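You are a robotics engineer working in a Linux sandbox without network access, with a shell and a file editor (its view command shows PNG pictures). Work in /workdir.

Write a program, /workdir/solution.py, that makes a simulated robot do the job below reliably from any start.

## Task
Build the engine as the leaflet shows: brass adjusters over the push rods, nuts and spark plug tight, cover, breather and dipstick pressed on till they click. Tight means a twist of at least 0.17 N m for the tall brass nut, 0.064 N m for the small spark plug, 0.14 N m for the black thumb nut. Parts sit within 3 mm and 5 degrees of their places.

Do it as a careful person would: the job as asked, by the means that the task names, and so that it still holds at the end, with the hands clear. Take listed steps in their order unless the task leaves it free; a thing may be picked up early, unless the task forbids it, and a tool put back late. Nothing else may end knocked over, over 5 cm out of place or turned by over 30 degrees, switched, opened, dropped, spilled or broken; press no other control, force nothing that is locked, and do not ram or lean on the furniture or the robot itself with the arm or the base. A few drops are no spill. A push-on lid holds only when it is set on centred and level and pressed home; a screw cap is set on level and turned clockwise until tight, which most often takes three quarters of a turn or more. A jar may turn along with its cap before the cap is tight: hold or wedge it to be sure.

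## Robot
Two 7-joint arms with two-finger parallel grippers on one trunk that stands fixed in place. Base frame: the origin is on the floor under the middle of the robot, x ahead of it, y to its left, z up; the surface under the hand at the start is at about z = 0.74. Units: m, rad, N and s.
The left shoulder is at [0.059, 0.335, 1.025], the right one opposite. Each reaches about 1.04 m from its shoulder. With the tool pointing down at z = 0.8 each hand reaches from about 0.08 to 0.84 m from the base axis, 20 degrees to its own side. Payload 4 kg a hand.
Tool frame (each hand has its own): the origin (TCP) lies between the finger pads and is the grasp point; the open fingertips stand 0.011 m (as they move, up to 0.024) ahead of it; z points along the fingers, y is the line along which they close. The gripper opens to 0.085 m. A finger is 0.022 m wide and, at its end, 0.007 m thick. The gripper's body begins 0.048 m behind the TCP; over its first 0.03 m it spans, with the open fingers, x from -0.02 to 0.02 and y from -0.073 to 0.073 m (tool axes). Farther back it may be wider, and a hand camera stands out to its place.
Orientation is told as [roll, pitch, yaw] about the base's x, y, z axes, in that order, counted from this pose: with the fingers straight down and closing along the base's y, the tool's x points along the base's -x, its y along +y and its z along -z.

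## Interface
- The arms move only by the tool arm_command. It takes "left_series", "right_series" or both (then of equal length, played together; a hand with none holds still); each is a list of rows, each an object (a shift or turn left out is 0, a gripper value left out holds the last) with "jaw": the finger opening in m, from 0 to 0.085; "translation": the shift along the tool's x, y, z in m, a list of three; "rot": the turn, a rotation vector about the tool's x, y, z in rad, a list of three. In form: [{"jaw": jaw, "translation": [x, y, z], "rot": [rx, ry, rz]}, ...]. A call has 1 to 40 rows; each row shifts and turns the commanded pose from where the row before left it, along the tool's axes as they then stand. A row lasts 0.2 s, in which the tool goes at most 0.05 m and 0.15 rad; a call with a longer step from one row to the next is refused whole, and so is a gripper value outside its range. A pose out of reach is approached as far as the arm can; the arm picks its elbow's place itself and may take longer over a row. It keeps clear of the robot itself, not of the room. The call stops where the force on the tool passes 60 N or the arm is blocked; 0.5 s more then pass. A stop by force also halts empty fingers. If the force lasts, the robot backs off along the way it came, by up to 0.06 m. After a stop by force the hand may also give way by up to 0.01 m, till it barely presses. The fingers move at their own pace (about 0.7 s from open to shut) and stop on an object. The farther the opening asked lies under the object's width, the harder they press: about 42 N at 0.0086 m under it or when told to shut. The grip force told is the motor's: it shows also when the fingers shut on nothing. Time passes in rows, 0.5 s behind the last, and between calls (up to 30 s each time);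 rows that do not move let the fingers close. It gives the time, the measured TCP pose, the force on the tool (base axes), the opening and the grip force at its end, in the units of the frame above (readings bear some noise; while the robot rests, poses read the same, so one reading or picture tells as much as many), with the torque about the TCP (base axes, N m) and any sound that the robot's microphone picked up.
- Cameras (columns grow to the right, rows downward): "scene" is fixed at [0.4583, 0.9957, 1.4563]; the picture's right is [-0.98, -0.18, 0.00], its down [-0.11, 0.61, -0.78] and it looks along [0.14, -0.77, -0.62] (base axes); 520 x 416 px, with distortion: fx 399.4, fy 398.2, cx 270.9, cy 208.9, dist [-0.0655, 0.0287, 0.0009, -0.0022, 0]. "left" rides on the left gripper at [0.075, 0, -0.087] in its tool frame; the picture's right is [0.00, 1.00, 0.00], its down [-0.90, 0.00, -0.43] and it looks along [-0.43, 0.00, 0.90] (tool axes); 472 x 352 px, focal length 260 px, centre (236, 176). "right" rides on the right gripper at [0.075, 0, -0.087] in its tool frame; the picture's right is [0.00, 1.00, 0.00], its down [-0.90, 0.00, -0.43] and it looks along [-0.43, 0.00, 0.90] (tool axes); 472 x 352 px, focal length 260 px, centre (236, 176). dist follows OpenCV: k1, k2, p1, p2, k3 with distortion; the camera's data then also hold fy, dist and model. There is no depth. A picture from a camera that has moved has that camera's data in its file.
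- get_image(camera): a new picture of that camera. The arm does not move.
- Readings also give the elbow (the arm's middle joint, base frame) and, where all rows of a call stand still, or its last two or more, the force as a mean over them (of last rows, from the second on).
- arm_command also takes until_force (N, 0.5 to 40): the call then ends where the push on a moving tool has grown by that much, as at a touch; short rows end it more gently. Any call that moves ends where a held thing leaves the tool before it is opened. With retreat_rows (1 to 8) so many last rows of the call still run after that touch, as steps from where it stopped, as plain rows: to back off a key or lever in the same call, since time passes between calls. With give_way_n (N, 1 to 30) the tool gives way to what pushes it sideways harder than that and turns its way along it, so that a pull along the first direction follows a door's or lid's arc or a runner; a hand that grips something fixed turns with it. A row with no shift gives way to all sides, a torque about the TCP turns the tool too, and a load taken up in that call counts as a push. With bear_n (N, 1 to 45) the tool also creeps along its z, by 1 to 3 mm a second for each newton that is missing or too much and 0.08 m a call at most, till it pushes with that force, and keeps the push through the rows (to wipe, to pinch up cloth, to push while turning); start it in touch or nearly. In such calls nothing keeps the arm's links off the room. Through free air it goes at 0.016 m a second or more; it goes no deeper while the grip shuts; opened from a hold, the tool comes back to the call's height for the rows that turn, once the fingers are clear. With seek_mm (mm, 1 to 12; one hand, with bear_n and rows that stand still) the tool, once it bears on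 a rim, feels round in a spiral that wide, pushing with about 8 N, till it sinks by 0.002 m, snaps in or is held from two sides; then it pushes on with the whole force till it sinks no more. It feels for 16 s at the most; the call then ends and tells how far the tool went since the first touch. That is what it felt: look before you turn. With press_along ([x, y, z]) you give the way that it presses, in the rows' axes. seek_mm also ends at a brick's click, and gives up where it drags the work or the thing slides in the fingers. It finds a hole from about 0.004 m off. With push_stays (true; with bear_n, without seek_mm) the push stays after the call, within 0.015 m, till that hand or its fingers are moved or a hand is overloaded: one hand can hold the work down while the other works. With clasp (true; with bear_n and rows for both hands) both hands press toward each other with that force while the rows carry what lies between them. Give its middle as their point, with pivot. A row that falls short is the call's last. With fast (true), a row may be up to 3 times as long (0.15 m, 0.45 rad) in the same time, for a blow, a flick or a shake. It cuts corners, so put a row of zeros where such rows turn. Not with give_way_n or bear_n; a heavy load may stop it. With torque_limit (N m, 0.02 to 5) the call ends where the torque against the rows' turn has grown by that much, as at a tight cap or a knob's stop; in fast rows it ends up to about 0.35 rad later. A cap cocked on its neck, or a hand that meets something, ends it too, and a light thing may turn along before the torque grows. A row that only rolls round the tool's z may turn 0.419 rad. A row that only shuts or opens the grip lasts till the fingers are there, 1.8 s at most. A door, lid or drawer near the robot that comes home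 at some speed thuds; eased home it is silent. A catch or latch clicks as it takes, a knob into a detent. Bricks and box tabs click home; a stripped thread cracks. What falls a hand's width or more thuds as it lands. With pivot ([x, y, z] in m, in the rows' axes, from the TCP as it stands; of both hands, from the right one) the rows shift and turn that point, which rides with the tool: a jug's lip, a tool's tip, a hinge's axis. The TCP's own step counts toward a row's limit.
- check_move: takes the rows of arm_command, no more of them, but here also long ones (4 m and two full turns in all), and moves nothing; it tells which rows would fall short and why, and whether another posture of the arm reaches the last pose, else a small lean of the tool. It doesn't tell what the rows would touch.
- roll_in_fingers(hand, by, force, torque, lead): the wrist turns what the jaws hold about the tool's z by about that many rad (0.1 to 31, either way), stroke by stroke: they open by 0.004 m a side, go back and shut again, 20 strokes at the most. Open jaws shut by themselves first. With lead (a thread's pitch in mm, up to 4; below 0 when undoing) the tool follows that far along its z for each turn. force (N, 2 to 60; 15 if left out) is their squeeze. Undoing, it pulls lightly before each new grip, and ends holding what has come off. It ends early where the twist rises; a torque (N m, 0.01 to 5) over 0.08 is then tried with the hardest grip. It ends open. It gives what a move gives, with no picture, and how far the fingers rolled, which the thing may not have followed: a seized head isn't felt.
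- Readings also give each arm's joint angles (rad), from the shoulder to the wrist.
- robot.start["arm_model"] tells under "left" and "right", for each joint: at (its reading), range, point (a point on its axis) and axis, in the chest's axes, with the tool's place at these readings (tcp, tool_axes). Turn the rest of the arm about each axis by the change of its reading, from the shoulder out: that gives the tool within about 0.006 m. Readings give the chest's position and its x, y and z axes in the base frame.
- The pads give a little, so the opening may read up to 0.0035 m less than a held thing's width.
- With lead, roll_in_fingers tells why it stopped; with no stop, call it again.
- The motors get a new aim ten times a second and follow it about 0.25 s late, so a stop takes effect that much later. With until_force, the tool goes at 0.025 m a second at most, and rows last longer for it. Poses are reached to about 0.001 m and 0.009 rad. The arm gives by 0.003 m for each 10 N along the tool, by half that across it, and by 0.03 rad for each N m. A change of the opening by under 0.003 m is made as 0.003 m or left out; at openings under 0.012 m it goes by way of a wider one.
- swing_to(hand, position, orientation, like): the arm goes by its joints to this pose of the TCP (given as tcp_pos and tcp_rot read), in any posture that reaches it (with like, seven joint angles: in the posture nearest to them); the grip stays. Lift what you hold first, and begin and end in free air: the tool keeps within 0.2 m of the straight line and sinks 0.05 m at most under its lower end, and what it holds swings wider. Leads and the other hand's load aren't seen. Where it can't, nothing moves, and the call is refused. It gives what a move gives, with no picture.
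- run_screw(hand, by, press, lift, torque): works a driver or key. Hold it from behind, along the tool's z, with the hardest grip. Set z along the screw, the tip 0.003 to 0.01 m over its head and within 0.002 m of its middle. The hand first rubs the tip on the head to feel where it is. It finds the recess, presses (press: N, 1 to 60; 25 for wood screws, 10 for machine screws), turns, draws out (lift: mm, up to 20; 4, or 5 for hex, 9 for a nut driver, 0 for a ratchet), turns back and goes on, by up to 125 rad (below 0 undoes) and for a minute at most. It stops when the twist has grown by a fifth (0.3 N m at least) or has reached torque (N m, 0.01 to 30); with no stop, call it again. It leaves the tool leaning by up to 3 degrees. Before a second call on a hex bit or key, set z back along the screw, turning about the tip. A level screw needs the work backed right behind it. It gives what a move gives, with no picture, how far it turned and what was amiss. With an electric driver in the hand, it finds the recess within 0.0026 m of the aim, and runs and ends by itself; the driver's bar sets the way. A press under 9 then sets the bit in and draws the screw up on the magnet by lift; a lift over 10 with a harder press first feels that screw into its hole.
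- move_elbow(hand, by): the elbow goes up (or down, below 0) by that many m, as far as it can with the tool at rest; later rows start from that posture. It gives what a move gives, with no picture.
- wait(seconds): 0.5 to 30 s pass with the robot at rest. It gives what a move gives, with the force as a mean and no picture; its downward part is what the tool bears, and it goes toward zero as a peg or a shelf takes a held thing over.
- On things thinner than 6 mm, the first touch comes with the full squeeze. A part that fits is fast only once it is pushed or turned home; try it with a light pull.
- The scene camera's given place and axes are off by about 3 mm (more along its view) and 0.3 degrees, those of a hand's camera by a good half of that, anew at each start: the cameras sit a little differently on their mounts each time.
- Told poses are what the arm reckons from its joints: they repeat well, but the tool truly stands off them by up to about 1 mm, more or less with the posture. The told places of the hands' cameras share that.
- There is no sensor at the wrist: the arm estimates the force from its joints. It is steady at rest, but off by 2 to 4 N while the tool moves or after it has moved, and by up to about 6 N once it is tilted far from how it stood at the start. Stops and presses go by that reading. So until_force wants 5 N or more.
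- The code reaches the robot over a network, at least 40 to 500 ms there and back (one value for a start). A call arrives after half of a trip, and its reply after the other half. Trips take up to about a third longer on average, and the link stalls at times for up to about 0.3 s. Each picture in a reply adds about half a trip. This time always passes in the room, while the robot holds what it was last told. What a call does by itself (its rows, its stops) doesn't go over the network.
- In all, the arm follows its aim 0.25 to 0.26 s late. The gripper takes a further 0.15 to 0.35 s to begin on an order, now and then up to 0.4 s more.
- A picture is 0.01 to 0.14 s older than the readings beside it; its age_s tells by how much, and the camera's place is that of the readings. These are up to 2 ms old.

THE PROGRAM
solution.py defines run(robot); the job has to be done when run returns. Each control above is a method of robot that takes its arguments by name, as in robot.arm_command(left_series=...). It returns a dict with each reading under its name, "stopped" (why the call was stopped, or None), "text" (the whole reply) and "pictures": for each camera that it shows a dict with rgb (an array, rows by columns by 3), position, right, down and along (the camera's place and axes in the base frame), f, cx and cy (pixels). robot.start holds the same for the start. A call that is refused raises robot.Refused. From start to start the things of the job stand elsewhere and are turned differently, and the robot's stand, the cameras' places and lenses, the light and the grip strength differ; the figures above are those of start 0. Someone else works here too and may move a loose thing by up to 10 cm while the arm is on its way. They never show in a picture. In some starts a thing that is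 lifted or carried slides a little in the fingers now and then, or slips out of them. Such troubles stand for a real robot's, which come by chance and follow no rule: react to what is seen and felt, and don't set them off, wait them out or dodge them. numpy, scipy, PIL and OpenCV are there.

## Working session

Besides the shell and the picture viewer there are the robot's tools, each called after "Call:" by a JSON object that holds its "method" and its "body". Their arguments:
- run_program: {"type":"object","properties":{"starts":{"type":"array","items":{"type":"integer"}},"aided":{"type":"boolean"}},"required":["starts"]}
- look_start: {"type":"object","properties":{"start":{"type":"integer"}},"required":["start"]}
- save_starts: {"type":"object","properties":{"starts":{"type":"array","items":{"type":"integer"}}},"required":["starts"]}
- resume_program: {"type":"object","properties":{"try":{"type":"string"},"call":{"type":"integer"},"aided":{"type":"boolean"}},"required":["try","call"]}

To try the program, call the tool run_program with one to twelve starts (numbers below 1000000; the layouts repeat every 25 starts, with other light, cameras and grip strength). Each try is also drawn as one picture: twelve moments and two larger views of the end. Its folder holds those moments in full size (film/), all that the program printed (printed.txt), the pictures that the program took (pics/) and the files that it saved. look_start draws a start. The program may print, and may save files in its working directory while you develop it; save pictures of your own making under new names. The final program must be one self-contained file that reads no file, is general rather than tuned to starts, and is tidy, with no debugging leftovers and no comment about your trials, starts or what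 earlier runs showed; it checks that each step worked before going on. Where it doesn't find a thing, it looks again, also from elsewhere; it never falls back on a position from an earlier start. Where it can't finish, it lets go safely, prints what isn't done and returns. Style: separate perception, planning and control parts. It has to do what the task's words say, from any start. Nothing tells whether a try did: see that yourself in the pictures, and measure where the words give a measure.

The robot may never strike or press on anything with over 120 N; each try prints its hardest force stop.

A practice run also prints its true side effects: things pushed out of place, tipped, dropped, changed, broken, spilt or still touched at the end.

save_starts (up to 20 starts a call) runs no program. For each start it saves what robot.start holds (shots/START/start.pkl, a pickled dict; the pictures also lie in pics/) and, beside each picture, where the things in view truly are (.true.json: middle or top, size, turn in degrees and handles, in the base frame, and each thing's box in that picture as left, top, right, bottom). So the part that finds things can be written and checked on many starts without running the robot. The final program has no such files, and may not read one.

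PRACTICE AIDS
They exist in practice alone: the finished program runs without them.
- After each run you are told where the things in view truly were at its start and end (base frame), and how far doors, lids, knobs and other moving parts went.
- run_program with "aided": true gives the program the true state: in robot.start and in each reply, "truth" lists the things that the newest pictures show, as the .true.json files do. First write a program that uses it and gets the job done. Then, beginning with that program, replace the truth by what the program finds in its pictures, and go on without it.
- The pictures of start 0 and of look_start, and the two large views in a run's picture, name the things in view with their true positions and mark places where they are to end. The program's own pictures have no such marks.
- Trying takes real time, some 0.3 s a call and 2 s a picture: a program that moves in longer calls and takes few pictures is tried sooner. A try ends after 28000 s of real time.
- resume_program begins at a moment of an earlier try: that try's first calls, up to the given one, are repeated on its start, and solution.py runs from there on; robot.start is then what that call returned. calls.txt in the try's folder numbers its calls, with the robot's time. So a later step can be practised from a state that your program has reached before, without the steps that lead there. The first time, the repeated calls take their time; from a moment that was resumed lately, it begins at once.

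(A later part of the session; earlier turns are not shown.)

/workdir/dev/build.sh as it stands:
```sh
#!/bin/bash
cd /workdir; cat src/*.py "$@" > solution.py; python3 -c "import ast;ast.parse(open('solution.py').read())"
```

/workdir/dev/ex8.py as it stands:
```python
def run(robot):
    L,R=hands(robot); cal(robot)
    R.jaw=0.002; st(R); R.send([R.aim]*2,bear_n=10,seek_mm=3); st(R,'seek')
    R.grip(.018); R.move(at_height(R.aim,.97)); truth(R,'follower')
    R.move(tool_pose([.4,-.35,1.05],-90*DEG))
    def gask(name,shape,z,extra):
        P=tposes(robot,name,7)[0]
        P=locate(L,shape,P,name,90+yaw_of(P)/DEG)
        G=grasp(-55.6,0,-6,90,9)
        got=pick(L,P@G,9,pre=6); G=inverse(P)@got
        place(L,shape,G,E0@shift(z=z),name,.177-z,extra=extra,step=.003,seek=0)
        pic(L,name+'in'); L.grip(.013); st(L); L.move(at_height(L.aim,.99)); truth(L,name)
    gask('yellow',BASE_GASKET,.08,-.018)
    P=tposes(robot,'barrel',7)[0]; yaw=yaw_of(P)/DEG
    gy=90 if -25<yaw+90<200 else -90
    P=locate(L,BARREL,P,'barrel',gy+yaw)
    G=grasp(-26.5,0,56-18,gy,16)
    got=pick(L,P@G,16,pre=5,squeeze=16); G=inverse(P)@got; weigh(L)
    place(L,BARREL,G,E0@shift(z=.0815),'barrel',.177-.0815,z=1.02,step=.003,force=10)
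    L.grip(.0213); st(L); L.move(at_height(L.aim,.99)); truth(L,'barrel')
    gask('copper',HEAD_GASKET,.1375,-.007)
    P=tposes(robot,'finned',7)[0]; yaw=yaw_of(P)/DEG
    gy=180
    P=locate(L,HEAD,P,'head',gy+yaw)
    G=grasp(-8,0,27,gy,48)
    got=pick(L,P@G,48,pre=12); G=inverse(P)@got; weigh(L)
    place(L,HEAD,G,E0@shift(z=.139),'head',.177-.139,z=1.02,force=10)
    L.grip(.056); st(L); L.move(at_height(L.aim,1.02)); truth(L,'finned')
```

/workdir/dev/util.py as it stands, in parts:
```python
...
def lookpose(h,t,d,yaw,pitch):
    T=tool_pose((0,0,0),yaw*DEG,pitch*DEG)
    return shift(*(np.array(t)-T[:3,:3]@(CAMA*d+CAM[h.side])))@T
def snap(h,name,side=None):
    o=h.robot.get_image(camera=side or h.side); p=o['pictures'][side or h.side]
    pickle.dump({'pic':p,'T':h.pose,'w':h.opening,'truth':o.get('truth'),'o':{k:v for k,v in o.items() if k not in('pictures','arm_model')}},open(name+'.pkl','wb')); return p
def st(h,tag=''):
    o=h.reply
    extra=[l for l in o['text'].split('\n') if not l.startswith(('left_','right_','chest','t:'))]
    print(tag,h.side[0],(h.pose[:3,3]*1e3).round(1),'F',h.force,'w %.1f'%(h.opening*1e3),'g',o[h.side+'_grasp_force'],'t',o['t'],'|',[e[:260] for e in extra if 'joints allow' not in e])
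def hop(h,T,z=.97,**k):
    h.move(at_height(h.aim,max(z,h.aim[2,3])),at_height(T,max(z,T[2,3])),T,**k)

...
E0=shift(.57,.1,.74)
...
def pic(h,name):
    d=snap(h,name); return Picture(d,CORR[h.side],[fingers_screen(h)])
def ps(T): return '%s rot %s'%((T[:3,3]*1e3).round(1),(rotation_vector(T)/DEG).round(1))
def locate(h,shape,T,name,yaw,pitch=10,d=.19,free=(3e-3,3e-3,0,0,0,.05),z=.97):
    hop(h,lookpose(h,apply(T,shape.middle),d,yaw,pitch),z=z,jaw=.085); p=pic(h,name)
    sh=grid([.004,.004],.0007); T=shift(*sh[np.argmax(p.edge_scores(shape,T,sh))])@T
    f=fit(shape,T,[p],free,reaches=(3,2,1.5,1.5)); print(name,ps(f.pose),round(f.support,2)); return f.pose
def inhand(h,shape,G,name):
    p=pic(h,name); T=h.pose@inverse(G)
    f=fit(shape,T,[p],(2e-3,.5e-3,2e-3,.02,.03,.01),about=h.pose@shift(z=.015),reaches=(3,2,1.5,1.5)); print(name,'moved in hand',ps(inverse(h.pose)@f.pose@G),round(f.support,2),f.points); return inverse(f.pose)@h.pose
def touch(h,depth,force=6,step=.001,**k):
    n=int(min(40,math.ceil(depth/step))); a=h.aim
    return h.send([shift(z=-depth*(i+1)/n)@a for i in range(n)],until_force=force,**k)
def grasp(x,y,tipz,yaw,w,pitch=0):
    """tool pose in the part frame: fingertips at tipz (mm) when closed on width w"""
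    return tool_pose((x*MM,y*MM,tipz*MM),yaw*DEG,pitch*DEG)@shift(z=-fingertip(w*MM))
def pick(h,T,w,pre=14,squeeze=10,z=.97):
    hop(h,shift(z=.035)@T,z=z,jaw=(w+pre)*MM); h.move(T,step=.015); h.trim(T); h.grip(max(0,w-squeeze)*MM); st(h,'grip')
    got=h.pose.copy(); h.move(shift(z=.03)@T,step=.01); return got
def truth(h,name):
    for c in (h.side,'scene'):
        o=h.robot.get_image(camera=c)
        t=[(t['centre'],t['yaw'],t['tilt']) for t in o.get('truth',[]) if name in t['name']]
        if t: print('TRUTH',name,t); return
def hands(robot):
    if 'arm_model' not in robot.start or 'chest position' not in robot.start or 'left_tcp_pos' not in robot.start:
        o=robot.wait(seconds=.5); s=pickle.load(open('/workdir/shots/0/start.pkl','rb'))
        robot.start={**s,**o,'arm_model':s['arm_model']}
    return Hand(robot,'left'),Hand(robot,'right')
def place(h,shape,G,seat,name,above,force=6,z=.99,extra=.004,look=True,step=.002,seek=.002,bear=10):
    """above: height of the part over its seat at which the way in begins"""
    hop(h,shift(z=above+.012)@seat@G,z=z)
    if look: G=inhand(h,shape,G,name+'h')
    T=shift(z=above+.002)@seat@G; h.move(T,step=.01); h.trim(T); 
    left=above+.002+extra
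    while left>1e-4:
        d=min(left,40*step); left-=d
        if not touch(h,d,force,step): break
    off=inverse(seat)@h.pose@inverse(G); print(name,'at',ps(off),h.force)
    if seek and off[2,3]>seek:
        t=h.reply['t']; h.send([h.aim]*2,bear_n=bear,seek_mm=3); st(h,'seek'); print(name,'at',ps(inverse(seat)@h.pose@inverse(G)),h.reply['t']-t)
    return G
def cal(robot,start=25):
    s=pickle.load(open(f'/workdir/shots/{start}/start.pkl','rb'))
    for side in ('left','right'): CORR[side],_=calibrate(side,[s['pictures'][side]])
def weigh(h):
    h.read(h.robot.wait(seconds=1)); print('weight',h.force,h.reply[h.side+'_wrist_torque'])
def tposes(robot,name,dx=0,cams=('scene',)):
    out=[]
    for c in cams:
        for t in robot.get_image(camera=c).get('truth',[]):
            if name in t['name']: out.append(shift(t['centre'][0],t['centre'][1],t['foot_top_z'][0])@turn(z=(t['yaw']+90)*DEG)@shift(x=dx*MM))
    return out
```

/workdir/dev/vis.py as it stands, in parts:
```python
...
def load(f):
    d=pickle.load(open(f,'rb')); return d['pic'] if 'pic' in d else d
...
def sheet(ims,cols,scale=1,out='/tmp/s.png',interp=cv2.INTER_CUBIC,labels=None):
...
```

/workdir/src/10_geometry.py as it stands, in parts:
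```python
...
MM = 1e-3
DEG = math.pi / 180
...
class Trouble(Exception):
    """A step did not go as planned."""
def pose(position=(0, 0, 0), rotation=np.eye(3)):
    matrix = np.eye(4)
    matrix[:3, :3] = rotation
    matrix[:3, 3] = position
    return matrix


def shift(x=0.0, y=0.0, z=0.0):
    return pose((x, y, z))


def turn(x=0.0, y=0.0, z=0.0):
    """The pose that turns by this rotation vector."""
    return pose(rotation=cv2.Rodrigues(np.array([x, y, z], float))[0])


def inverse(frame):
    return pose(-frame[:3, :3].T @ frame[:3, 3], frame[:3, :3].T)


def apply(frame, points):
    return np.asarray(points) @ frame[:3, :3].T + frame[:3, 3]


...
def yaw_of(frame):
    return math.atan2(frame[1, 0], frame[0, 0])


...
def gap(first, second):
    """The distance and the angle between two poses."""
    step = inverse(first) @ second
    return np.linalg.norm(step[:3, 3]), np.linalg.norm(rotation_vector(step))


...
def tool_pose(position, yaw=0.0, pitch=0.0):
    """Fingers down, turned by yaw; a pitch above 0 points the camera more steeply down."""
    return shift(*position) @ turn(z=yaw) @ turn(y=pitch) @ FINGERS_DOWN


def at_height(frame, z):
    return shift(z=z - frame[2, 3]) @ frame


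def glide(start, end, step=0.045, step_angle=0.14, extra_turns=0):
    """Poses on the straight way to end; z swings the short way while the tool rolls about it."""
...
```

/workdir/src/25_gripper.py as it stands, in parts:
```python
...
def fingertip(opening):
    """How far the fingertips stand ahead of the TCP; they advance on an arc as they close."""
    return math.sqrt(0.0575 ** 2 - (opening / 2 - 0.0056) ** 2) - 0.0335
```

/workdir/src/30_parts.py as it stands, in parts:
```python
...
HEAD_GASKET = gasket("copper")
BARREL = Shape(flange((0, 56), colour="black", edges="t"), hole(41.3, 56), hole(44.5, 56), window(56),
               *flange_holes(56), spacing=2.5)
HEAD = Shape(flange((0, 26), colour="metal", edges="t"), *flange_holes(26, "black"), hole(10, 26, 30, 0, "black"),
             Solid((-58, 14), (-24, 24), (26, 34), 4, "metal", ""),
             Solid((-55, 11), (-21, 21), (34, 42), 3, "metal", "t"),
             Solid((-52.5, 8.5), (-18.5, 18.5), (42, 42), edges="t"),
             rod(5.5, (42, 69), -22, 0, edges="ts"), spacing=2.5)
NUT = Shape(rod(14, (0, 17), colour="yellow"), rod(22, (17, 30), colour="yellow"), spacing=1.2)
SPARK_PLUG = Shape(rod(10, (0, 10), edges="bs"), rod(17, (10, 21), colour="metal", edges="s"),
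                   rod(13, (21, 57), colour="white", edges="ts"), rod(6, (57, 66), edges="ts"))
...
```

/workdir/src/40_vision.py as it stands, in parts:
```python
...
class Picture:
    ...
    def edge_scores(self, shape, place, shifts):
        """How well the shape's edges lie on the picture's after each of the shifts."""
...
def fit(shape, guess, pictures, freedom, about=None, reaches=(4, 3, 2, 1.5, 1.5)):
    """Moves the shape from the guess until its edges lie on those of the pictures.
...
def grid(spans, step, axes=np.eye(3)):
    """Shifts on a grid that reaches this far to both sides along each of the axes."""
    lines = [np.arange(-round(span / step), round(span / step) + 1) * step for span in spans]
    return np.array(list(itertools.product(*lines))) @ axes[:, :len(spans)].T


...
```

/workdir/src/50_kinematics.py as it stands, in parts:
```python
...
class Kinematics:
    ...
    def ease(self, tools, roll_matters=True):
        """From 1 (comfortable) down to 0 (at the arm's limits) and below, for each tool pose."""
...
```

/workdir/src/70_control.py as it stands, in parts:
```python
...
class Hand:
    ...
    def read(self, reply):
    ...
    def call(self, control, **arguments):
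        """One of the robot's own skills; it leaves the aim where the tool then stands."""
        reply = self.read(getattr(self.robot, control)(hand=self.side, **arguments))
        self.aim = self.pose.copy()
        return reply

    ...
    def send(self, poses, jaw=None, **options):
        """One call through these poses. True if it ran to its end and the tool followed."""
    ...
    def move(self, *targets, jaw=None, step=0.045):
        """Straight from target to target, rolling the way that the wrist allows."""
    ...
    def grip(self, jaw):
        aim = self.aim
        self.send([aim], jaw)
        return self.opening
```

```bash
cd /workdir; python -c "
import sys; sys.path.insert(0,'dev')
from vis import *
g=lambda f,b:(255*(load(f)['rgb'][b[1]:b[3],b[0]:b[2]]/255.)**.7).astype(np.uint8)
sheet([g('runs/009_start0/folh0.pkl',(186,170,286,270)),g('runs/009_start0/folh1.pkl',(186,170,286,270)),g('runs/009_start0/folo0.pkl',(186,150,286,250)),g('runs/014_start25/fol1o.pkl',(186,150,286,250)),g('runs/009_start0/fol0.pkl',(186,126,286,226)),g('runs/009_start0/fold0.pkl',(186,66,286,166))],3,5)
"
```

```text
(no output)
```

View /tmp/s.png

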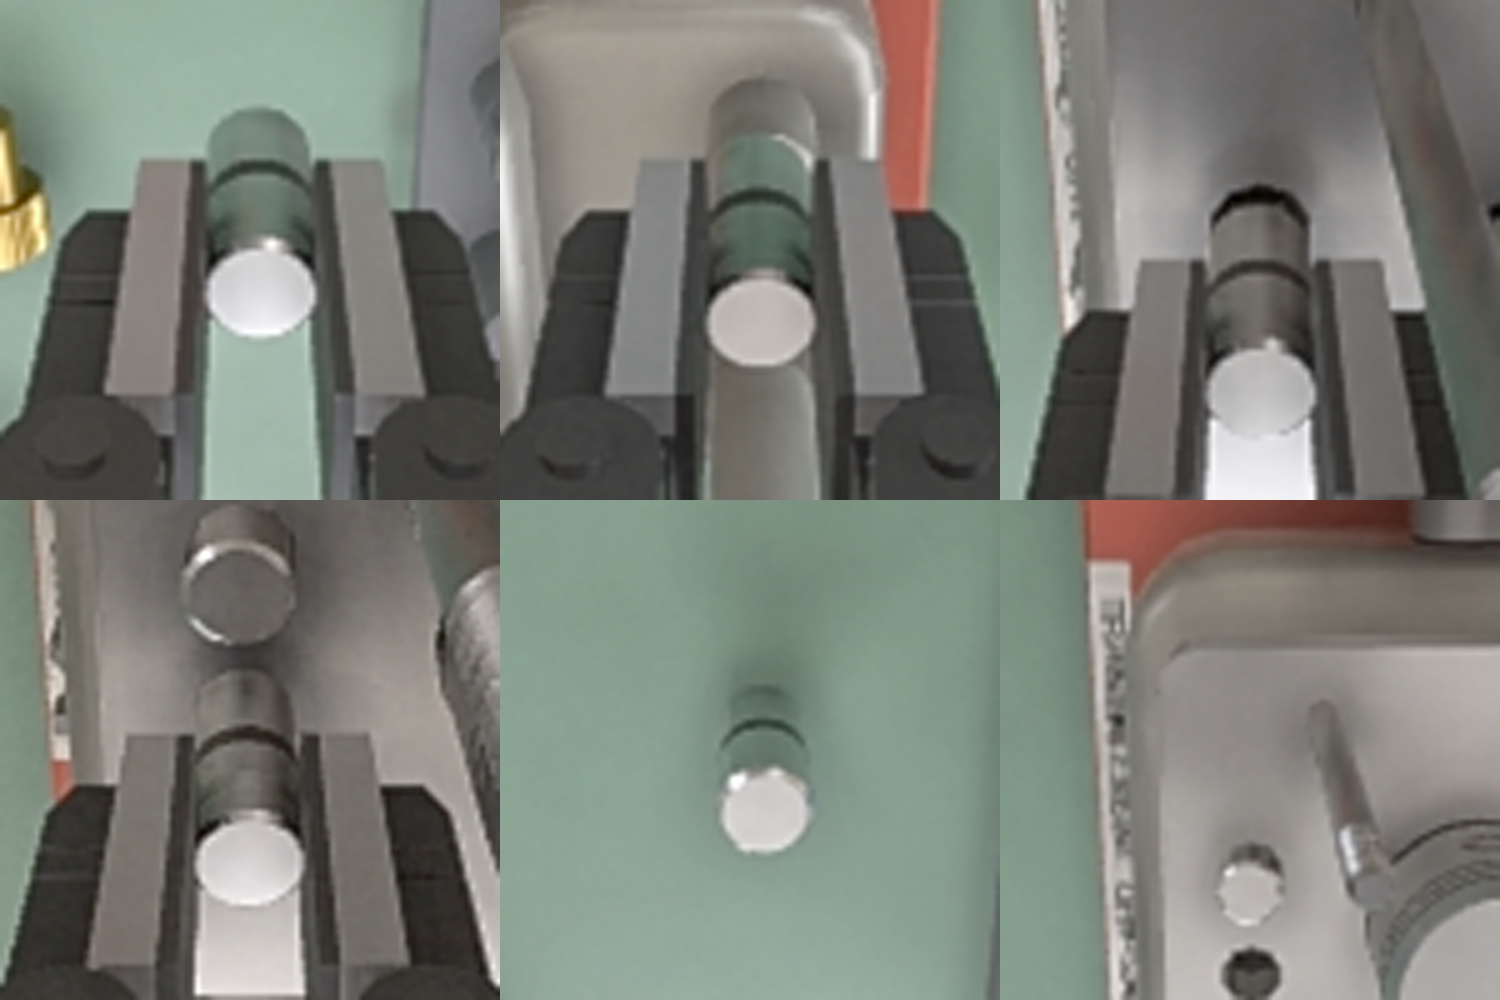

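```bash
cd /workdir; cat > dev/ex9.py <<'E'
def run(robot):
    L,R=hands(robot); cal(robot)
    R.jaw=.002
    base=tool_pose((.527,.0902,.8643),-90*DEG)   # foot on the deck
    bias=np.zeros(3)
    for dx,dy in [(0,y) for y in (-2,-1.5,-1,-.5,0,.5,1,1.5)]+[(x,-.3) for x in (-1.6,-1.2,-.8,-.4,.4,.8,1.2,1.6)]:
        T=shift(dx*MM,dy*MM,0)@base
        R.send([shift(z=.008)@shift(*bias)@T]*2); log=[]
        for z in (.005,.003,.001):
            goal=shift(z=z)@T; R.send([shift(*bias)@goal]*2); e=goal[:3,3]-R.pose[:3,3]; log.append((e*1e3).round(1).tolist()); bias[:2]+=.7*e[:2]
        a=R.aim
        R.send([shift(z=-.001*k)@a for k in range(1,7)],until_force=5)
        print((dx,dy),log,'end',((R.pose[:3,3]-base[:3,3])*1e3).round(1),R.force,'bias',(bias[:2]*1e3).round(1))
        R.send([shift(z=.006)@R.aim]*2)
E
dev/build.sh dev/util.py dev/ex9.py
```

```text
(no output)
```

Call:
{"method": "resume_program", "body": {"try": "runs/014_start25", "call": 32}}

```text
start 25: the program ran to its end; ended at 164 s after 96 calls; force stops 0; side effects: te tappet is still touched; picture: runs/016_start25/film.png
truly, at the start (base frame, m): cam follower middle [0.645, -0.145, 0.754], turned 8.0 degrees; push rod middle [0.7, -0.241, 0.791], turned -90.0 degrees; push rod middle [0.7, -0.283, 0.791], turned -90.0 degrees; yellow base gasket middle [0.696, 0.338, 0.753], turned -87.0 degrees; cylinder barrel middle [0.387, 0.252, 0.768], turned 81.0 degrees; copper head gasket middle [0.702, 0.474, 0.753], turned -94.0 degrees; finned cylinder head middle [0.385, 0.512, 0.774], turned 133.0 degrees; rocker assembly middle [0.574, -0.331, 0.756], turned -54.0 degrees; tall brass nut middle [0.588, -0.218, 0.751], turned 94.0 degrees; tall brass nut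 middle [0.744, -0.042, 0.751], turned -145.0 degrees; tall brass nut middle [0.636, -0.405, 0.751], turned -138.0 degrees; tall brass nut middle [0.738, 0.092, 0.751], turned -175.0 degrees; small spark plug middle [0.7, -0.199, 0.78], turned -90.0 degrees; black thumb nut middle [0.715, 0.002, 0.747], turned -7.0 degrees; red rocker cover middle [0.836, -0.054, 0.762], turned 60.0 degrees; blue breather middle [0.414, -0.179, 0.754], turned -19.0 degrees
truly, at the end (base frame, m): cam follower middle [0.527, 0.11, 0.817], turned 8.0 degrees; push rod middle [0.7, -0.241, 0.791], turned -90.0 degrees; cam follower middle [0.529, 0.09, 0.84], turned 48.0 degrees; push rod middle [0.7, -0.283, 0.791], turned -90.0 degrees; yellow base gasket middle [0.696, 0.338, 0.753], turned -87.0 degrees; cylinder barrel middle [0.387, 0.252, 0.768], turned 81.0 degrees; copper head gasket middle [0.702, 0.474, 0.753], turned -94.0 degrees; finned cylinder head middle [0.385, 0.512, 0.774], turned 133.0 degrees; rocker assembly middle [0.574, -0.331, 0.756], turned -54.0 degrees; tall brass nut middle [0.588, -0.218, 0.751], turned 94.0 degrees; tall brass nut middle [0.744, -0.042, 0.751], turned -145.0 degrees; tall brass nut middle [0.738, 0.092, 0.751], turned -175.0 degrees; small spark plug middle [0.7, -0.199, 0.78], turned -90.0 degrees; black thumb nut middle [0.715, 0.002, 0.747], turned -7.0 degrees; red rocker cover middle [0.836, -0.054, 0.762], turned 60.0 degrees; blue breather middle [0.414, -0.179, 0.754], turned -19.0 degrees
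(0, -2) [[0.1, 0.0, -0.7], [0.0, 0.1, -0.5], [0.1, 0.0, -0.3]] end [ 0.2 -1.5 -4.8] [-0.4  0.1  1.5] bias [0.1 0.1]
(0, -1.5) [[-0.6, -0.1, -1.0], [-0.7, -0.3, -0.8], [-0.1, -0.1, -1.2]] end [-0.1 -1.5 -4.4] [ 1.3 -0.6  0.7] bias [-0.8 -0.3]
(0, -1) [[0.8, -0.1, -0.2], [0.2, 0.8, -0.4], [-0.1, -0.6, -0.7]] end [ 0.2 -0.6 -0.5] [-0.7 -2.3  2.3] bias [-0.2 -0.2]
(0, -0.5) [[0.4, 0.1, -0.5], [0.4, 0.2, 0.3], [0.1, -0.1, 0.3]] end [ 0.  -0.5 -0.3] [-0.2 -1.6  1.7] bias [ 0.4 -0.1]
(0, 0) [[-0.4, -0.1, 0.6], [-0.3, -0.1, 0.4], [-0.3, -0.1, -0.6]] end [ 0.3  0.2 -0.1] [-0.2  0.   2.3] bias [-0.3 -0.3]
(0, 0.5) [[0.4, 0.6, -0.4], [-0.2, 0.0, 0.2], [0.6, 0.8, 0.2]] end [-0.7 -0.3 -0.1] [ 0.8 -0.7  1. ] bias [0.3 0.7]
(0, 1) [[-0.6, -0.8, -0.3], [-0.5, -0.7, 0.3], [0.3, -0.1, 0.1]] end [-0.2  1.3  0.1] [-0.2 -1.4  1.8] bias [-0.3 -0.4]
(0, 1.5) [[0.2, 0.5, 1.0], [0.3, 0.4, -0.1], [0.1, 0.5, 0.0]] end [-0.1  1.2 -0.1] [-2.  -0.2  2. ] bias [0.1 0.6]
(-1.6, -0.3) [[-0.6, -0.8, 0.3], [0.2, -0.4, 0.2], [0.3, -0.3, 0.2]] end [-1.7  0.1  0.1] [ 0.2 -0.4  1.2] bias [ 0.1 -0.5]
(-1.2, -0.3) [[-0.5, 0.8, 0.1], [0.0, -0.3, 0.6], [-0.5, 0.7, -0.4]] end [-0.3 -0.9 -5.1] [ 3.7 -2.3  2.2] bias [-0.6  0.4]
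(-0.8, -0.3) [[0.3, 0.3, 0.0], [0.4, 0.1, 0.1], [-0.3, -0.5, 0.2]] end [-0.2  0.2  0.1] [-0.1 -0.8  1.6] bias [-0.3  0.3]
(-0.4, -0.3) [[0.7, 0.3, 0.4], [0.9, 0.1, 0.5], [-0.2, -0.4, 0.4]] end [-0.2  0.1 -0.2] [-0.7 -0.1  2.3] bias [0.6 0.3]
(0.4, -0.3) [[-0.5, -0.1, 0.5], [-0.6, -0.2, 0.5], [0.0, -0.1, -0.4]] end [ 0.5 -0.2 -0.1] [1.1 0.6 0.9] bias [-0.1  0. ]
(0.8, -0.3) [[0.2, -0.2, 0.8], [0.3, -0.2, 0.5], [0.1, -0.1, -0.3]] end [ 0.6 -0.6 -0.7] [-0.7 -0.6 -0.5] bias [ 0.3 -0.3]
(1.2, -0.3) [[-0.2, 0.2, -0.1], [-0.3, 0.2, 0.2], [-0.1, -0.1, -0.5]] end [ 1.3 -0.3  0.3] [0.7 1.3 1.1] bias [-0.1 -0.1]
(1.6, -0.3) [[0.3, 0.5, 0.2], [-0.5, -0.1, 0.2], [0.2, 0.5, 0.1]] end [ 1.5 -0.5  0.2] [ 0.3 -0.3  1.7] bias [-0.1  0.5]
```

```bash
cd /workdir
python - <<'E'
s=open('dev/util.py').read()
i=s.index('def place('); j=s.index('def tposes') if s.index('def tposes')>s.index('def place(') else len(s)
k=s.index('def cal(')
s=s[:i]+'''def peck(h,mouth,probe=.004,clear=.6,spread=.8,tries=25,force=5):
    ax=np.arange(-30,31)*.1; X,Y=np.meshgrid(ax,ax,indexing='ij'); belief=np.exp(-(X**2+Y**2)/2/spread**2)
    for k in range(tries):
        i=np.unravel_index(np.argmax(ndimage.gaussian_filter(belief,5)),X.shape)
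        T=shift(X[i]*MM,Y[i]*MM,.002)@mouth
        h.send(glide(h.aim,at_height(h.aim,max(T[2,3],h.aim[2,3])),.004)+[T,T]) if k else h.move(T,step=.008)
        touch(h,.002+probe,force,.001); e=(h.pose[:3,3]-mouth[:3,3])*1e3
        print(' peck',k,e.round(1),end='')
        if e[2]<-probe*650: print(); return h.aim
        belief*=1-.85*np.exp(-(np.hypot(X-e[0],Y-e[1])/clear)**4)
    raise Trouble('no way in')
def place(h,shape,G,seat,name,above,force=6,z=.99,extra=.004,look=True,step=.002,probe=.004):
    """above: height of the part over its seat at which the way in begins"""
    hop(h,shift(z=above+.012)@seat@G,z=z)
    if look: G=inhand(h,shape,G,name+'h')
    peck(h,shift(z=above)@seat@G,probe)
    left=(h.aim@inverse(G))[2,3]-seat[2,3]+extra
    while left>1e-4:
        d=min(left,40*step); left-=d
        if not touch(h,d,force,step): break
    print(name,'at',ps(inverse(seat)@h.pose@inverse(G)),h.force)
    return G
'''+s[k:]
open('dev/util.py','w').write(s)
s=open('dev/ex8.py').read().replace(',seek=0','').replace("st(R); R.send([R.aim]*2,bear_n=10,seek_mm=3); st(R,'seek')","peck(R,tool_pose((.527,.0902,.8643),-90*DEG)); touch(R,.018); st(R)").replace("; weigh(L)","")
open('dev/ex8.py','w').write(s)
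E
dev/build.sh dev/util.py dev/ex8.py
```

```text
(no output)
```

Call:
{"method": "resume_program", "body": {"try": "runs/014_start25", "call": 32, "aided": true}}

```text
start 25: the program crashed; ended at 113 s after 35 calls; force stops 0; side effects: te barrel is still touched; picture: runs/017_start25/film.png
truly, at the start (base frame, m): cam follower middle [0.645, -0.145, 0.754], turned 8.0 degrees; push rod middle [0.7, -0.241, 0.791], turned -90.0 degrees; push rod middle [0.7, -0.283, 0.791], turned -90.0 degrees; yellow base gasket middle [0.696, 0.338, 0.753], turned -87.0 degrees; cylinder barrel middle [0.387, 0.252, 0.768], turned 81.0 degrees; copper head gasket middle [0.702, 0.474, 0.753], turned -94.0 degrees; finned cylinder head middle [0.385, 0.512, 0.774], turned 133.0 degrees; rocker assembly middle [0.574, -0.331, 0.756], turned -54.0 degrees; tall brass nut middle [0.588, -0.218, 0.751], turned 94.0 degrees; tall brass nut middle [0.744, -0.042, 0.751], turned -145.0 degrees; tall brass nut middle [0.636, -0.405, 0.751], turned -138.0 degrees; tall brass nut middle [0.738, 0.092, 0.751], turned -175.0 degrees; small spark plug middle [0.7, -0.199, 0.78], turned -90.0 degrees; black thumb nut middle [0.715, 0.002, 0.747], turned -7.0 degrees; red rocker cover middle [0.836, -0.054, 0.762], turned 60.0 degrees; blue breather middle [0.414, -0.179, 0.754], turned -19.0 degrees
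truly, at the end (base frame, m): push rod middle [0.7, -0.241, 0.791], turned -90.0 degrees; push rod middle [0.7, -0.283, 0.791], turned -90.0 degrees; yellow base gasket middle [0.562, 0.1, 0.821], turned -90.0 degrees; cylinder barrel middle [0.404, 0.305, 0.768], turned 79.0 degrees; copper head gasket middle [0.702, 0.474, 0.753], turned -94.0 degrees; finned cylinder head middle [0.385, 0.512, 0.774], turned 133.0 degrees; rocker assembly middle [0.574, -0.331, 0.756], turned -54.0 degrees; tall brass nut middle [0.588, -0.218, 0.751], turned 94.0 degrees; tall brass nut middle [0.744, -0.042, 0.751], turned -145.0 degrees; tall brass nut middle [0.636, -0.405, 0.751], turned -138.0 degrees; tall brass nut middle [0.738, 0.092, 0.751], turned -175.0 degrees; small spark plug middle [0.7, -0.199, 0.78], turned -90.0 degrees; black thumb nut middle [0.715, 0.002, 0.747], turned -7.0 degrees; red rocker cover middle [0.836, -0.054, 0.762], turned 60.0 degrees; blue breather middle [0.414, -0.179, 0.754], turned -19.0 degrees; yellow dipstick middle [0.562, -0.1, 0.749], turned -22.0 degrees
 peck 0 [ 0.5 -0.7 -0.6] peck 1 [-0.6  0.8  0.1] peck 2 [0.  0.7 0.1] peck 3 [-0.1 -1.1 -3.7]
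 r [526.8  89.5 847.8] F [1.4 0.3 1.5] w 11.9 g 43.2 t 70.9 | ["stopped in row 17 (right hand): the force on the tool changed by as much as was asked; the commanded pose now lies on the row's line, as far along as the tool got"]
TRUTH follower [([0.527, 0.11, 0.817], 8.0, 1), ([0.527, 0.089, 0.817], 56.0, 1)]
yellow [703.  337.9 752. ] rot [0. 0. 3.] 0.84
grip l [647.3 335.3 770.2] F [-0.7  0.8 -0.2] w 8.9 g 43.1 t 87.9 | []
yellowh moved in hand [ 0.3  0.2 -0.1] rot [-0.2 -0.2  0.1] 0.68 209
 peck 0 [ 0.1  0.5 -3.6]
yellow at [ 0.1  0.2 18.8] rot [ 0.1  0.1 -0.1] [0.2 1.3 0.6]
 l [514.6 100.7 857. ] F [0.6 1.5 0.8] w 13.2 g 0.1 t 103.0 | []
TRUTH yellow [([0.562, 0.1, 0.821], -90.0, 0)]
barrel [379.9 257.6 740. ] rot [  0.   0. 171.] 0.08
Traceback (most recent call last):
  File "solution.py", line 766, in run
    got=pick(L,P@G,16,pre=5,squeeze=16); G=inverse(P)@got
  File "solution.py", line 704, in pick
    hop(h,shift(z=.035)@T,z=z,jaw=(w+pre)*MM); h.move(T,step=.015); h.trim(T); h.grip(max(0,w-squeeze)*MM); st(h,'grip')
                                               ~~~~~~^^^^^^^^^^^^^
  File "solution.py", line 648, in move
    self.follow(poses, jaw)
    ~~~~~~~~~~~^^^^^^^^^^^^
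  File "solution.py", line 636, in follow
    raise Trouble(f"the {self.side} arm fell short: {self.reply['stopped']}")
<run_path>.Trouble: the left arm fell short: None
```

```bash
cd /workdir; tail -8 runs/017_start25/calls.txt | tr '\n' ';'; cat >> dev/util.py <<'E'
def relocate(h,shape,name,dx,gy,**k):
    for _ in range(3):
        P=tposes(h.robot,name,dx)[0]; Q=locate(h,shape,P,name,gy+yaw_of(P)/DEG,**k)
        if gap(P,tposes(h.robot,name,dx)[0])[0]<.002: return Q
E
cat > dev/ex8.py <<'E'
def run(robot):
    L,R=hands(robot); cal(robot)
    P=relocate(L,BARREL,'barrel',7,-90)
    G=grasp(-26.5,0,56-18,-90,16)
    got=pick(L,P@G,16,pre=5,squeeze=16); G=inverse(P)@got
    place(L,BARREL,G,E0@shift(z=.0815),'barrel',.177-.0815,z=1.02,step=.003,force=10)
    L.grip(.0213); L.move(at_height(L.aim,.99)); truth(L,'barrel')
    P=relocate(L,HEAD_GASKET,'copper',7,90)
    G=grasp(-55.6,0,-6,90,9)
    got=pick(L,P@G,9,pre=6); G=inverse(P)@got
    place(L,HEAD_GASKET,G,E0@shift(z=.1375),'copper',.177-.1375,extra=-.007,step=.003)
    L.grip(.013); L.move(at_height(L.aim,.99)); truth(L,'copper')
    P=relocate(L,HEAD,'finned',7,180)
    G=grasp(-8,0,27,180,48)
    got=pick(L,P@G,48,pre=12); G=inverse(P)@got
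    place(L,HEAD,G,E0@shift(z=.139),'head',.177-.139,z=1.02,force=10)
    L.grip(.056); L.move(at_height(L.aim,1.02)); truth(L,'finned')
    for k,(yaw,pitch) in enumerate([(180,20),(90,10),(0,10),(270,10),(45,-15),(135,-15)]):
        hop(L,lookpose(L,(.56,.1,.91),.15,yaw,pitch),z=1.,jaw=.085); snap(L,f'stack_{k}')
    L.move(at_height(L.aim,1.05),tool_pose([.35,.45,1.05],90*DEG))
E
dev/build.sh dev/util.py dev/ex8.py
```

```text
60 103.0 s arm_command;61 104.4 s arm_command;62 104.5 s get_image;63 104.6 s get_image;64 108.7 s arm_command;65 108.8 s get_image;66 111.3 s arm_command;67 113.4 s arm_command;
```

Call:
{"method": "resume_program", "body": {"try": "runs/017_start25", "call": 64, "aided": true}}

```text
start 25: the program ran to its end; ended at 252 s after 78 calls; force stops 0; side effects: none; picture: runs/018_start25/film.png
truly, at the start (base frame, m): cam follower middle [0.645, -0.145, 0.754], turned 8.0 degrees; push rod middle [0.7, -0.241, 0.791], turned -90.0 degrees; push rod middle [0.7, -0.283, 0.791], turned -90.0 degrees; yellow base gasket middle [0.696, 0.338, 0.753], turned -87.0 degrees; cylinder barrel middle [0.387, 0.252, 0.768], turned 81.0 degrees; copper head gasket middle [0.702, 0.474, 0.753], turned -94.0 degrees; finned cylinder head middle [0.385, 0.512, 0.774], turned 133.0 degrees; rocker assembly middle [0.574, -0.331, 0.756], turned -54.0 degrees; tall brass nut middle [0.588, -0.218, 0.751], turned 94.0 degrees; tall brass nut middle [0.744, -0.042, 0.751], turned -145.0 degrees; tall brass nut middle [0.636, -0.405, 0.751], turned -138.0 degrees; tall brass nut middle [0.738, 0.092, 0.751], turned -175.0 degrees; small spark plug middle [0.7, -0.199, 0.78], turned -90.0 degrees; black thumb nut middle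 [0.715, 0.002, 0.747], turned -7.0 degrees; red rocker cover middle [0.836, -0.054, 0.762], turned 60.0 degrees; blue breather middle [0.414, -0.179, 0.754], turned -19.0 degrees
truly, at the end (base frame, m): push rod middle [0.7, -0.241, 0.791], turned -90.0 degrees; push rod middle [0.7, -0.283, 0.791], turned -90.0 degrees; cylinder barrel middle [0.563, 0.1, 0.849], turned -90.0 degrees; copper head gasket middle [0.563, 0.1, 0.878], turned -90.0 degrees; finned cylinder head middle [0.562, 0.1, 0.913], turned -90.0 degrees; rocker assembly middle [0.574, -0.331, 0.756], turned -54.0 degrees; tall brass nut middle [0.588, -0.218, 0.751], turned 94.0 degrees; tall brass nut middle [0.744, -0.042, 0.751], turned -145.0 degrees; tall brass nut middle [0.636, -0.405, 0.751], turned -138.0 degrees; tall brass nut middle [0.738, 0.092, 0.751], turned -175.0 degrees; small spark plug middle [0.7, -0.199, 0.78], turned -90.0 degrees; black thumb nut middle [0.715, 0.002, 0.747], turned -7.0 degrees; red rocker cover middle [0.836, -0.054, 0.762], turned 60.0 degrees; blue breather middle [0.414, -0.179, 0.754], turned -19.0 degrees; yellow dipstick middle [0.562, -0.1, 0.749], turned -22.0 degrees
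barrel [396.7 305.7 740. ] rot [  0.    0.  168.7] 0.81
grip l [422.5 300.4 802.1] F [-0.1  0.1  1. ] w 14.9 g 42.5 t 118.2 | []
barrelh moved in hand [-0.2  0.3 -0.2] rot [ 0.  -0.5  0. ] 0.66 205
 peck 0 [-0.8  0.5 -4. ]
barrel at [-0.4 -0.1 -0.2] rot [-0.2  0.   0. ] [ 1.  -2.1  4.9]
TRUTH barrel [([0.563, 0.1, 0.849], -90.0, 0)]
copper [708.9 473.  752. ] rot [ 0.   0.  -3.7] 0.68
grip l [653.6 477.1 769.4] F [-0.1  0.1  0.3] w 8.9 g 42.8 t 157.8 | []
copperh moved in hand [ 0.7 -0.2 -0.3] rot [-0.5 -0.5  0.4] 0.68 209
 peck 0 [ 0.3  0.4 -2. ] peck 1 [ 0.2 -0.3 -2.6] peck 2 [ 0.   0.3 -2.6] peck 3 [ 0.2 -0.3 -2.3] peck 4 [-0.3  0.2 -2.7]
copper at [ 0.3 -0.5  8.9] rot [-0.3 -0.1  0.3] [-1.   1.7  0.1]
TRUTH copper [([0.563, 0.1, 0.878], -90.0, 0)]
finned [380.1 507.  740. ] rot [  -0.    -0.  -137.2] 0.54
grip l [386.2 512.9 787.9] F [-0.1 -0.5  2.7] w 47.9 g 39.5 t 198.3 | []
headh moved in hand [ 0.4  0.1 -0.5] rot [-0.  -0.5  0.7] 0.39 321
 peck 0 [-1.2 -0.1 -3.8]
head at [-0.5  0.1  0.3] rot [-0.   0.  -0.2] [1.2 2.4 3.4]
TRUTH finned [([0.562, 0.1, 0.913], -90.0, 0)]
```

```bash
cd /workdir; tail -1 runs/018_start25/calls.txt; cat >> dev/util.py <<'E'
def lying(h,shape,x,y,r,mid,name,yaw=0):
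    hop(h,lookpose(h,(x,y,.74+r),.17,yaw*1.,15),jaw=.085); p=pic(h,name); sh=grid([.005,.005],.001); c=[]
    for a in range(0,360,10):
        T=shift(x,y,.74+r)@turn(z=a*DEG)@turn(y=-90*DEG)@shift(z=-mid); s=p.edge_scores(shape,T,sh); c.append((s.max(),shift(*sh[s.argmax()])@T))
    f=max((fit(shape,T,[p],(2e-3,2e-3,0,0,0,.2)) for _,T in sorted(c,key=lambda c:-c[0])[:4]),key=lambda f:f.support)
    print(name,(apply(f.pose,shape.middle)*1e3).round(1),'axis',f.pose[:3,2].round(2),round(f.support,2)); return f.pose
def standup(h,P,spot,yaw,pitch=55):
    G=tool_pose((0,0,.0235),0,pitch*DEG)@shift(z=.004-fingertip(.022)); T=P@G
    print('ease',h.kinematics.ease([T]))
    hop(h,T@shift(z=-.04),jaw=.034,z=.9); h.move(T,step=.012); h.grip(.01); st(h,'grip'); G=inverse(P)@h.pose
    h.move(shift(z=.08)@T,step=.02)
    Q=shift(*spot,.74)@turn(z=yaw*DEG); print('ease',h.kinematics.ease([Q@G]))
    h.move(shift(z=.08)@Q@G); G=inhand(h,NUT,G,'nuth'); h.move(shift(z=.003)@Q@G,step=.015); touch(h,.006,5); print('down',ps(h.pose@inverse(G)))
    h.grip(.034); h.move(h.aim@shift(z=-.04),step=.012); h.move(at_height(h.aim,.9)); return Q
E
cat > dev/ex10.py <<'E'
def run(robot):
    L,R=hands(robot); cal(robot)
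    P=lying(R,NUT,.588,-.218,.011,.015,'nut',-60)
    Q=standup(R,P,(.5,-.2),-150); truth(R,'brass')
    Q=locate(R,NUT,Q,'nutup',-90,0,.17,free=(3e-3,3e-3,0,0,0,0))
    G=grasp(0,0,18,-90,22); got=pick(R,Q@G,22,pre=12); G=inverse(Q)@got
    seat=E0@shift(-.03,-.04,.165)
    hop(R,shift(z=.03)@seat@G,z=1.0); G=inhand(R,NUT,G,'nuth2')
    R.move(shift(z=.014)@seat@G,step=.008); touch(R,.02,5); st(R); print(ps(inverse(seat)@R.pose@inverse(G))); pic(R,'nuton')
    R.grip(.032); pic(R,'nutfree'); truth(R,'brass')
    o=R.call('roll_in_fingers',by=6.28,lead=1.0); st(R,'roll'); truth(R,'brass')
E
dev/build.sh dev/util.py dev/ex10.py
```

```text
142 251.9 s arm_command
```

Call:
{"method": "resume_program", "body": {"try": "runs/018_start25", "call": 142, "aided": true}}

```text
start 25: the program crashed; ended at 276 s after 7 calls; force stops 0; side effects: te nut is still touched; picture: runs/019_start25/film.png
truly, at the start (base frame, m): cam follower middle [0.645, -0.145, 0.754], turned 8.0 degrees; push rod middle [0.7, -0.241, 0.791], turned -90.0 degrees; push rod middle [0.7, -0.283, 0.791], turned -90.0 degrees; yellow base gasket middle [0.696, 0.338, 0.753], turned -87.0 degrees; cylinder barrel middle [0.387, 0.252, 0.768], turned 81.0 degrees; copper head gasket middle [0.702, 0.474, 0.753], turned -94.0 degrees; finned cylinder head middle [0.385, 0.512, 0.774], turned 133.0 degrees; rocker assembly middle [0.574, -0.331, 0.756], turned -54.0 degrees; tall brass nut middle [0.588, -0.218, 0.751], turned 94.0 degrees; tall brass nut middle [0.744, -0.042, 0.751], turned -145.0 degrees; tall brass nut middle [0.636, -0.405, 0.751], turned -138.0 degrees; tall brass nut middle [0.738, 0.092, 0.751], turned -175.0 degrees; small spark plug middle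 [0.7, -0.199, 0.78], turned -90.0 degrees; black thumb nut middle [0.715, 0.002, 0.747], turned -7.0 degrees; red rocker cover middle [0.836, -0.054, 0.762], turned 60.0 degrees; blue breather middle [0.414, -0.179, 0.754], turned -19.0 degrees
truly, at the end (base frame, m): cam follower middle [0.527, 0.11, 0.817], turned 8.0 degrees; push rod middle [0.7, -0.241, 0.791], turned -90.0 degrees; cam follower middle [0.527, 0.089, 0.817], turned 56.0 degrees; push rod middle [0.7, -0.283, 0.791], turned -90.0 degrees; yellow base gasket middle [0.563, 0.101, 0.821], turned -90.0 degrees; cylinder barrel middle [0.563, 0.1, 0.849], turned -90.0 degrees; finned cylinder head middle [0.562, 0.1, 0.913], turned -90.0 degrees; rocker assembly middle [0.574, -0.331, 0.756], turned -54.0 degrees; tall brass nut middle [0.511, -0.206, 0.834], turned -134.0 degrees; tall brass nut middle [0.744, -0.042, 0.751], turned -145.0 degrees; tall brass nut middle [0.636, -0.405, 0.751], turned -138.0 degrees; tall brass nut middle [0.738, 0.092, 0.751], turned -175.0 degrees; small spark plug middle [0.7, -0.199, 0.78], turned -90.0 degrees; black thumb nut middle [0.715, 0.002, 0.747], turned -7.0 degrees; red rocker cover middle [0.836, -0.054, 0.762], turned 60.0 degrees; blue breather middle [0.414, -0.179, 0.754], turned -19.0 degrees
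nut [ 586.9 -218.1  751. ] axis [ 0.06 -1.    0.  ] 0.65
ease [1.]
grip r [ 587.3 -238.9  767.3] F [ 2.  -4.9  1.2] w 22.4 g 42.6 t 267.4 | []
ease [-0.7811332]
Traceback (most recent call last):
  File "solution.py", line 770, in run
    Q=standup(R,P,(.5,-.2),-150); truth(R,'brass')
  File "solution.py", line 765, in standup
    h.move(shift(z=.08)@Q@G); G=inhand(h,NUT,G,'nuth'); h.move(shift(z=.003)@Q@G,step=.015); touch(h,.006,5); print('down',ps(h.pose@inverse(G)))
    ~~~~~~^^^^^^^^^^^^^^^^^^
  File "solution.py", line 648, in move
    self.follow(poses, jaw)
    ~~~~~~~~~~~^^^^^^^^^^^^
  File "solution.py", line 636, in follow
    raise Trouble(f"the {self.side} arm fell short: {self.reply['stopped']}")
<run_path>.Trouble: the right arm fell short: None
```

```bash
cd /workdir; sed -i 's/Q=standup(R,P,(.5,-.2),-150)/Q=standup(R,P,(.5,-.2),-95)/' dev/ex10.py; dev/build.sh dev/util.py dev/ex10.py
```

```text
(no output)
```

Call:
{"method": "resume_program", "body": {"try": "runs/018_start25", "call": 142, "aided": true}}

```text
start 25: the program ran to its end; ended at 330 s after 32 calls; force stops 0; side effects: none; picture: runs/020_start25/film.png
truly, at the start (base frame, m): cam follower middle [0.645, -0.145, 0.754], turned 8.0 degrees; push rod middle [0.7, -0.241, 0.791], turned -90.0 degrees; push rod middle [0.7, -0.283, 0.791], turned -90.0 degrees; yellow base gasket middle [0.696, 0.338, 0.753], turned -87.0 degrees; cylinder barrel middle [0.387, 0.252, 0.768], turned 81.0 degrees; copper head gasket middle [0.702, 0.474, 0.753], turned -94.0 degrees; finned cylinder head middle [0.385, 0.512, 0.774], turned 133.0 degrees; rocker assembly middle [0.574, -0.331, 0.756], turned -54.0 degrees; tall brass nut middle [0.588, -0.218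, 0.751], turned 94.0 degrees; tall brass nut middle [0.744, -0.042, 0.751], turned -145.0 degrees; tall brass nut middle [0.636, -0.405, 0.751], turned -138.0 degrees; tall brass nut middle [0.738, 0.092, 0.751], turned -175.0 degrees; small spark plug middle [0.7, -0.199, 0.78], turned -90.0 degrees; black thumb nut middle [0.715, 0.002, 0.747], turned -7.0 degrees; red rocker cover middle [0.836, -0.054, 0.762], turned 60.0 degrees; blue breather middle [0.414, -0.179, 0.754], turned -19.0 degrees
truly, at the end (base frame, m): cylinder barrel middle [0.563, 0.1, 0.849], turned -90.0 degrees; copper head gasket middle [0.563, 0.1, 0.878], turned -90.0 degrees; finned cylinder head middle [0.562, 0.1, 0.913], turned -90.0 degrees; rocker assembly middle [0.574, -0.331, 0.756], turned -54.0 degrees; tall brass nut middle [0.54, 0.06, 0.925], turned 1.0 degrees; tall brass nut middle [0.744, -0.042, 0.751], turned -145.0 degrees; tall brass nut middle [0.738, 0.092, 0.751], turned -175.0 degrees; small spark plug middle [0.7, -0.199, 0.78], turned -90.0 degrees; black thumb nut middle [0.715, 0.002, 0.747], turned -7.0 degrees; red rocker cover middle [0.836, -0.054, 0.762], turned 60.0 degrees; blue breather middle [0.414, -0.179, 0.754], turned -19.0 degrees; yellow dipstick middle [0.562, -0.1, 0.749], turned -22.0 degrees
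nut [ 586.9 -218.1  751. ] axis [ 0.05 -1.    0.  ] 0.68
ease [1.]
grip r [ 587.7 -238.2  767. ] F [ 0.9 -1.9  0.6] w 22.1 g 42.6 t 266.7 | []
ease [0.39004184]
nuth moved in hand [ 0.6  0.1 -2.7] rot [ 0.1 -0.   0.1] 0.77 100
down [ 499.3 -199.7  743.4] rot [ -0.4   0.4 -95.3]
TRUTH brass [([0.5, -0.198, 0.755], -95.0, 0), ([0.744, -0.042, 0.751], -145.0, 90), ([0.738, 0.092, 0.751], -175.0, 90)]
nutup [ 499.2 -198.   740. ] rot [ -0.  -0. -95.] 0.63
grip r [ 499.2 -197.8  781.8] F [ 0.3 -1.2  1. ] w 22.1 g 40.7 t 295.6 | []
nuth2 moved in hand [ 1.4 -0.2 -2.6] rot [ 0.  -0.3 -0. ] 0.77 128
 r [539.7  59.6 953.1] F [ 3.3 -0.1  0.8] w 22.1 g 41.3 t 305.5 | ["stopped in row 8 (right hand): the force on the tool changed by as much as was asked; the commanded pose now lies on the row's line, as far along as the tool got"]
[-0.1  1.2  8.9] rot [ 0.2 -0.3  0.3]
TRUTH brass [([0.54, 0.06, 0.926], 1.0, 0), ([0.744, -0.042, 0.751], -145.0, 90), ([0.738, 0.092, 0.751], -175.0, 90)]
roll r [539.6  59.5 952.4] F [ 2.3  0.6 -0.2] w 34.3 g 0.2 t 329.9 | ['fingers rolled: 6.283', 'strokes: 3']
TRUTH brass [([0.54, 0.06, 0.925], 1.0, 0), ([0.744, -0.042, 0.751], -145.0, 90), ([0.738, 0.092, 0.751], -175.0, 90)]
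```

```bash
cd /workdir; tail -1 runs/020_start25/calls.txt; cat > dev/ex11.py <<'E'
def zof(h,name):
    for c in (h.side,'scene'):
        t=[(t['centre'],t['foot_top_z'],t['yaw'],t['tilt']) for t in h.robot.get_image(camera=c).get('truth',[]) if name in t['name'] and abs(t['centre'][0]-.56)<.07 and abs(t['centre'][1]-.06)<.1]
        if t: print('TRUTH',name,t); return
def run(robot):
    L,R=hands(robot); cal(robot)
    for k in range(4):
        o=R.call('roll_in_fingers',by=15,lead=1.0,torque=.25); st(R,'roll'); print(o['right_wrist_torque'],[k for k in o if not k.startswith(('left','right','chest'))]); zof(R,'brass')
    R.move(at_height(R.aim,1.02))
    P=locate(R,SPARK_PLUG,shift(.7,-.199,.747),'plug',0,-10,.17,free=(3e-3,3e-3,0,0,0,0),z=1.02)
    G=grasp(0,0,40,0,13); got=pick(R,P@G,13,pre=12); G=inverse(P)@got
    seat=E0@shift(.03,0,.155); G=turn(z=-90*DEG)@G
    hop(R,shift(z=.03)@seat@G,z=1.05); inhand(R,SPARK_PLUG,G,'plugh')
    R.move(shift(z=.013)@seat@G,step=.008); touch(R,.02,5); st(R); print(ps(inverse(seat)@R.pose@inverse(G))); pic(R,'plugon')
    R.grip(.022); zof(R,'plug')
    for k in range(3):
        o=R.call('roll_in_fingers',by=12.6,lead=1.0,torque=.1); st(R,'roll'); zof(R,'plug')
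E
dev/build.sh dev/util.py dev/ex11.py
```

```text
174 330.0 s get_image
```

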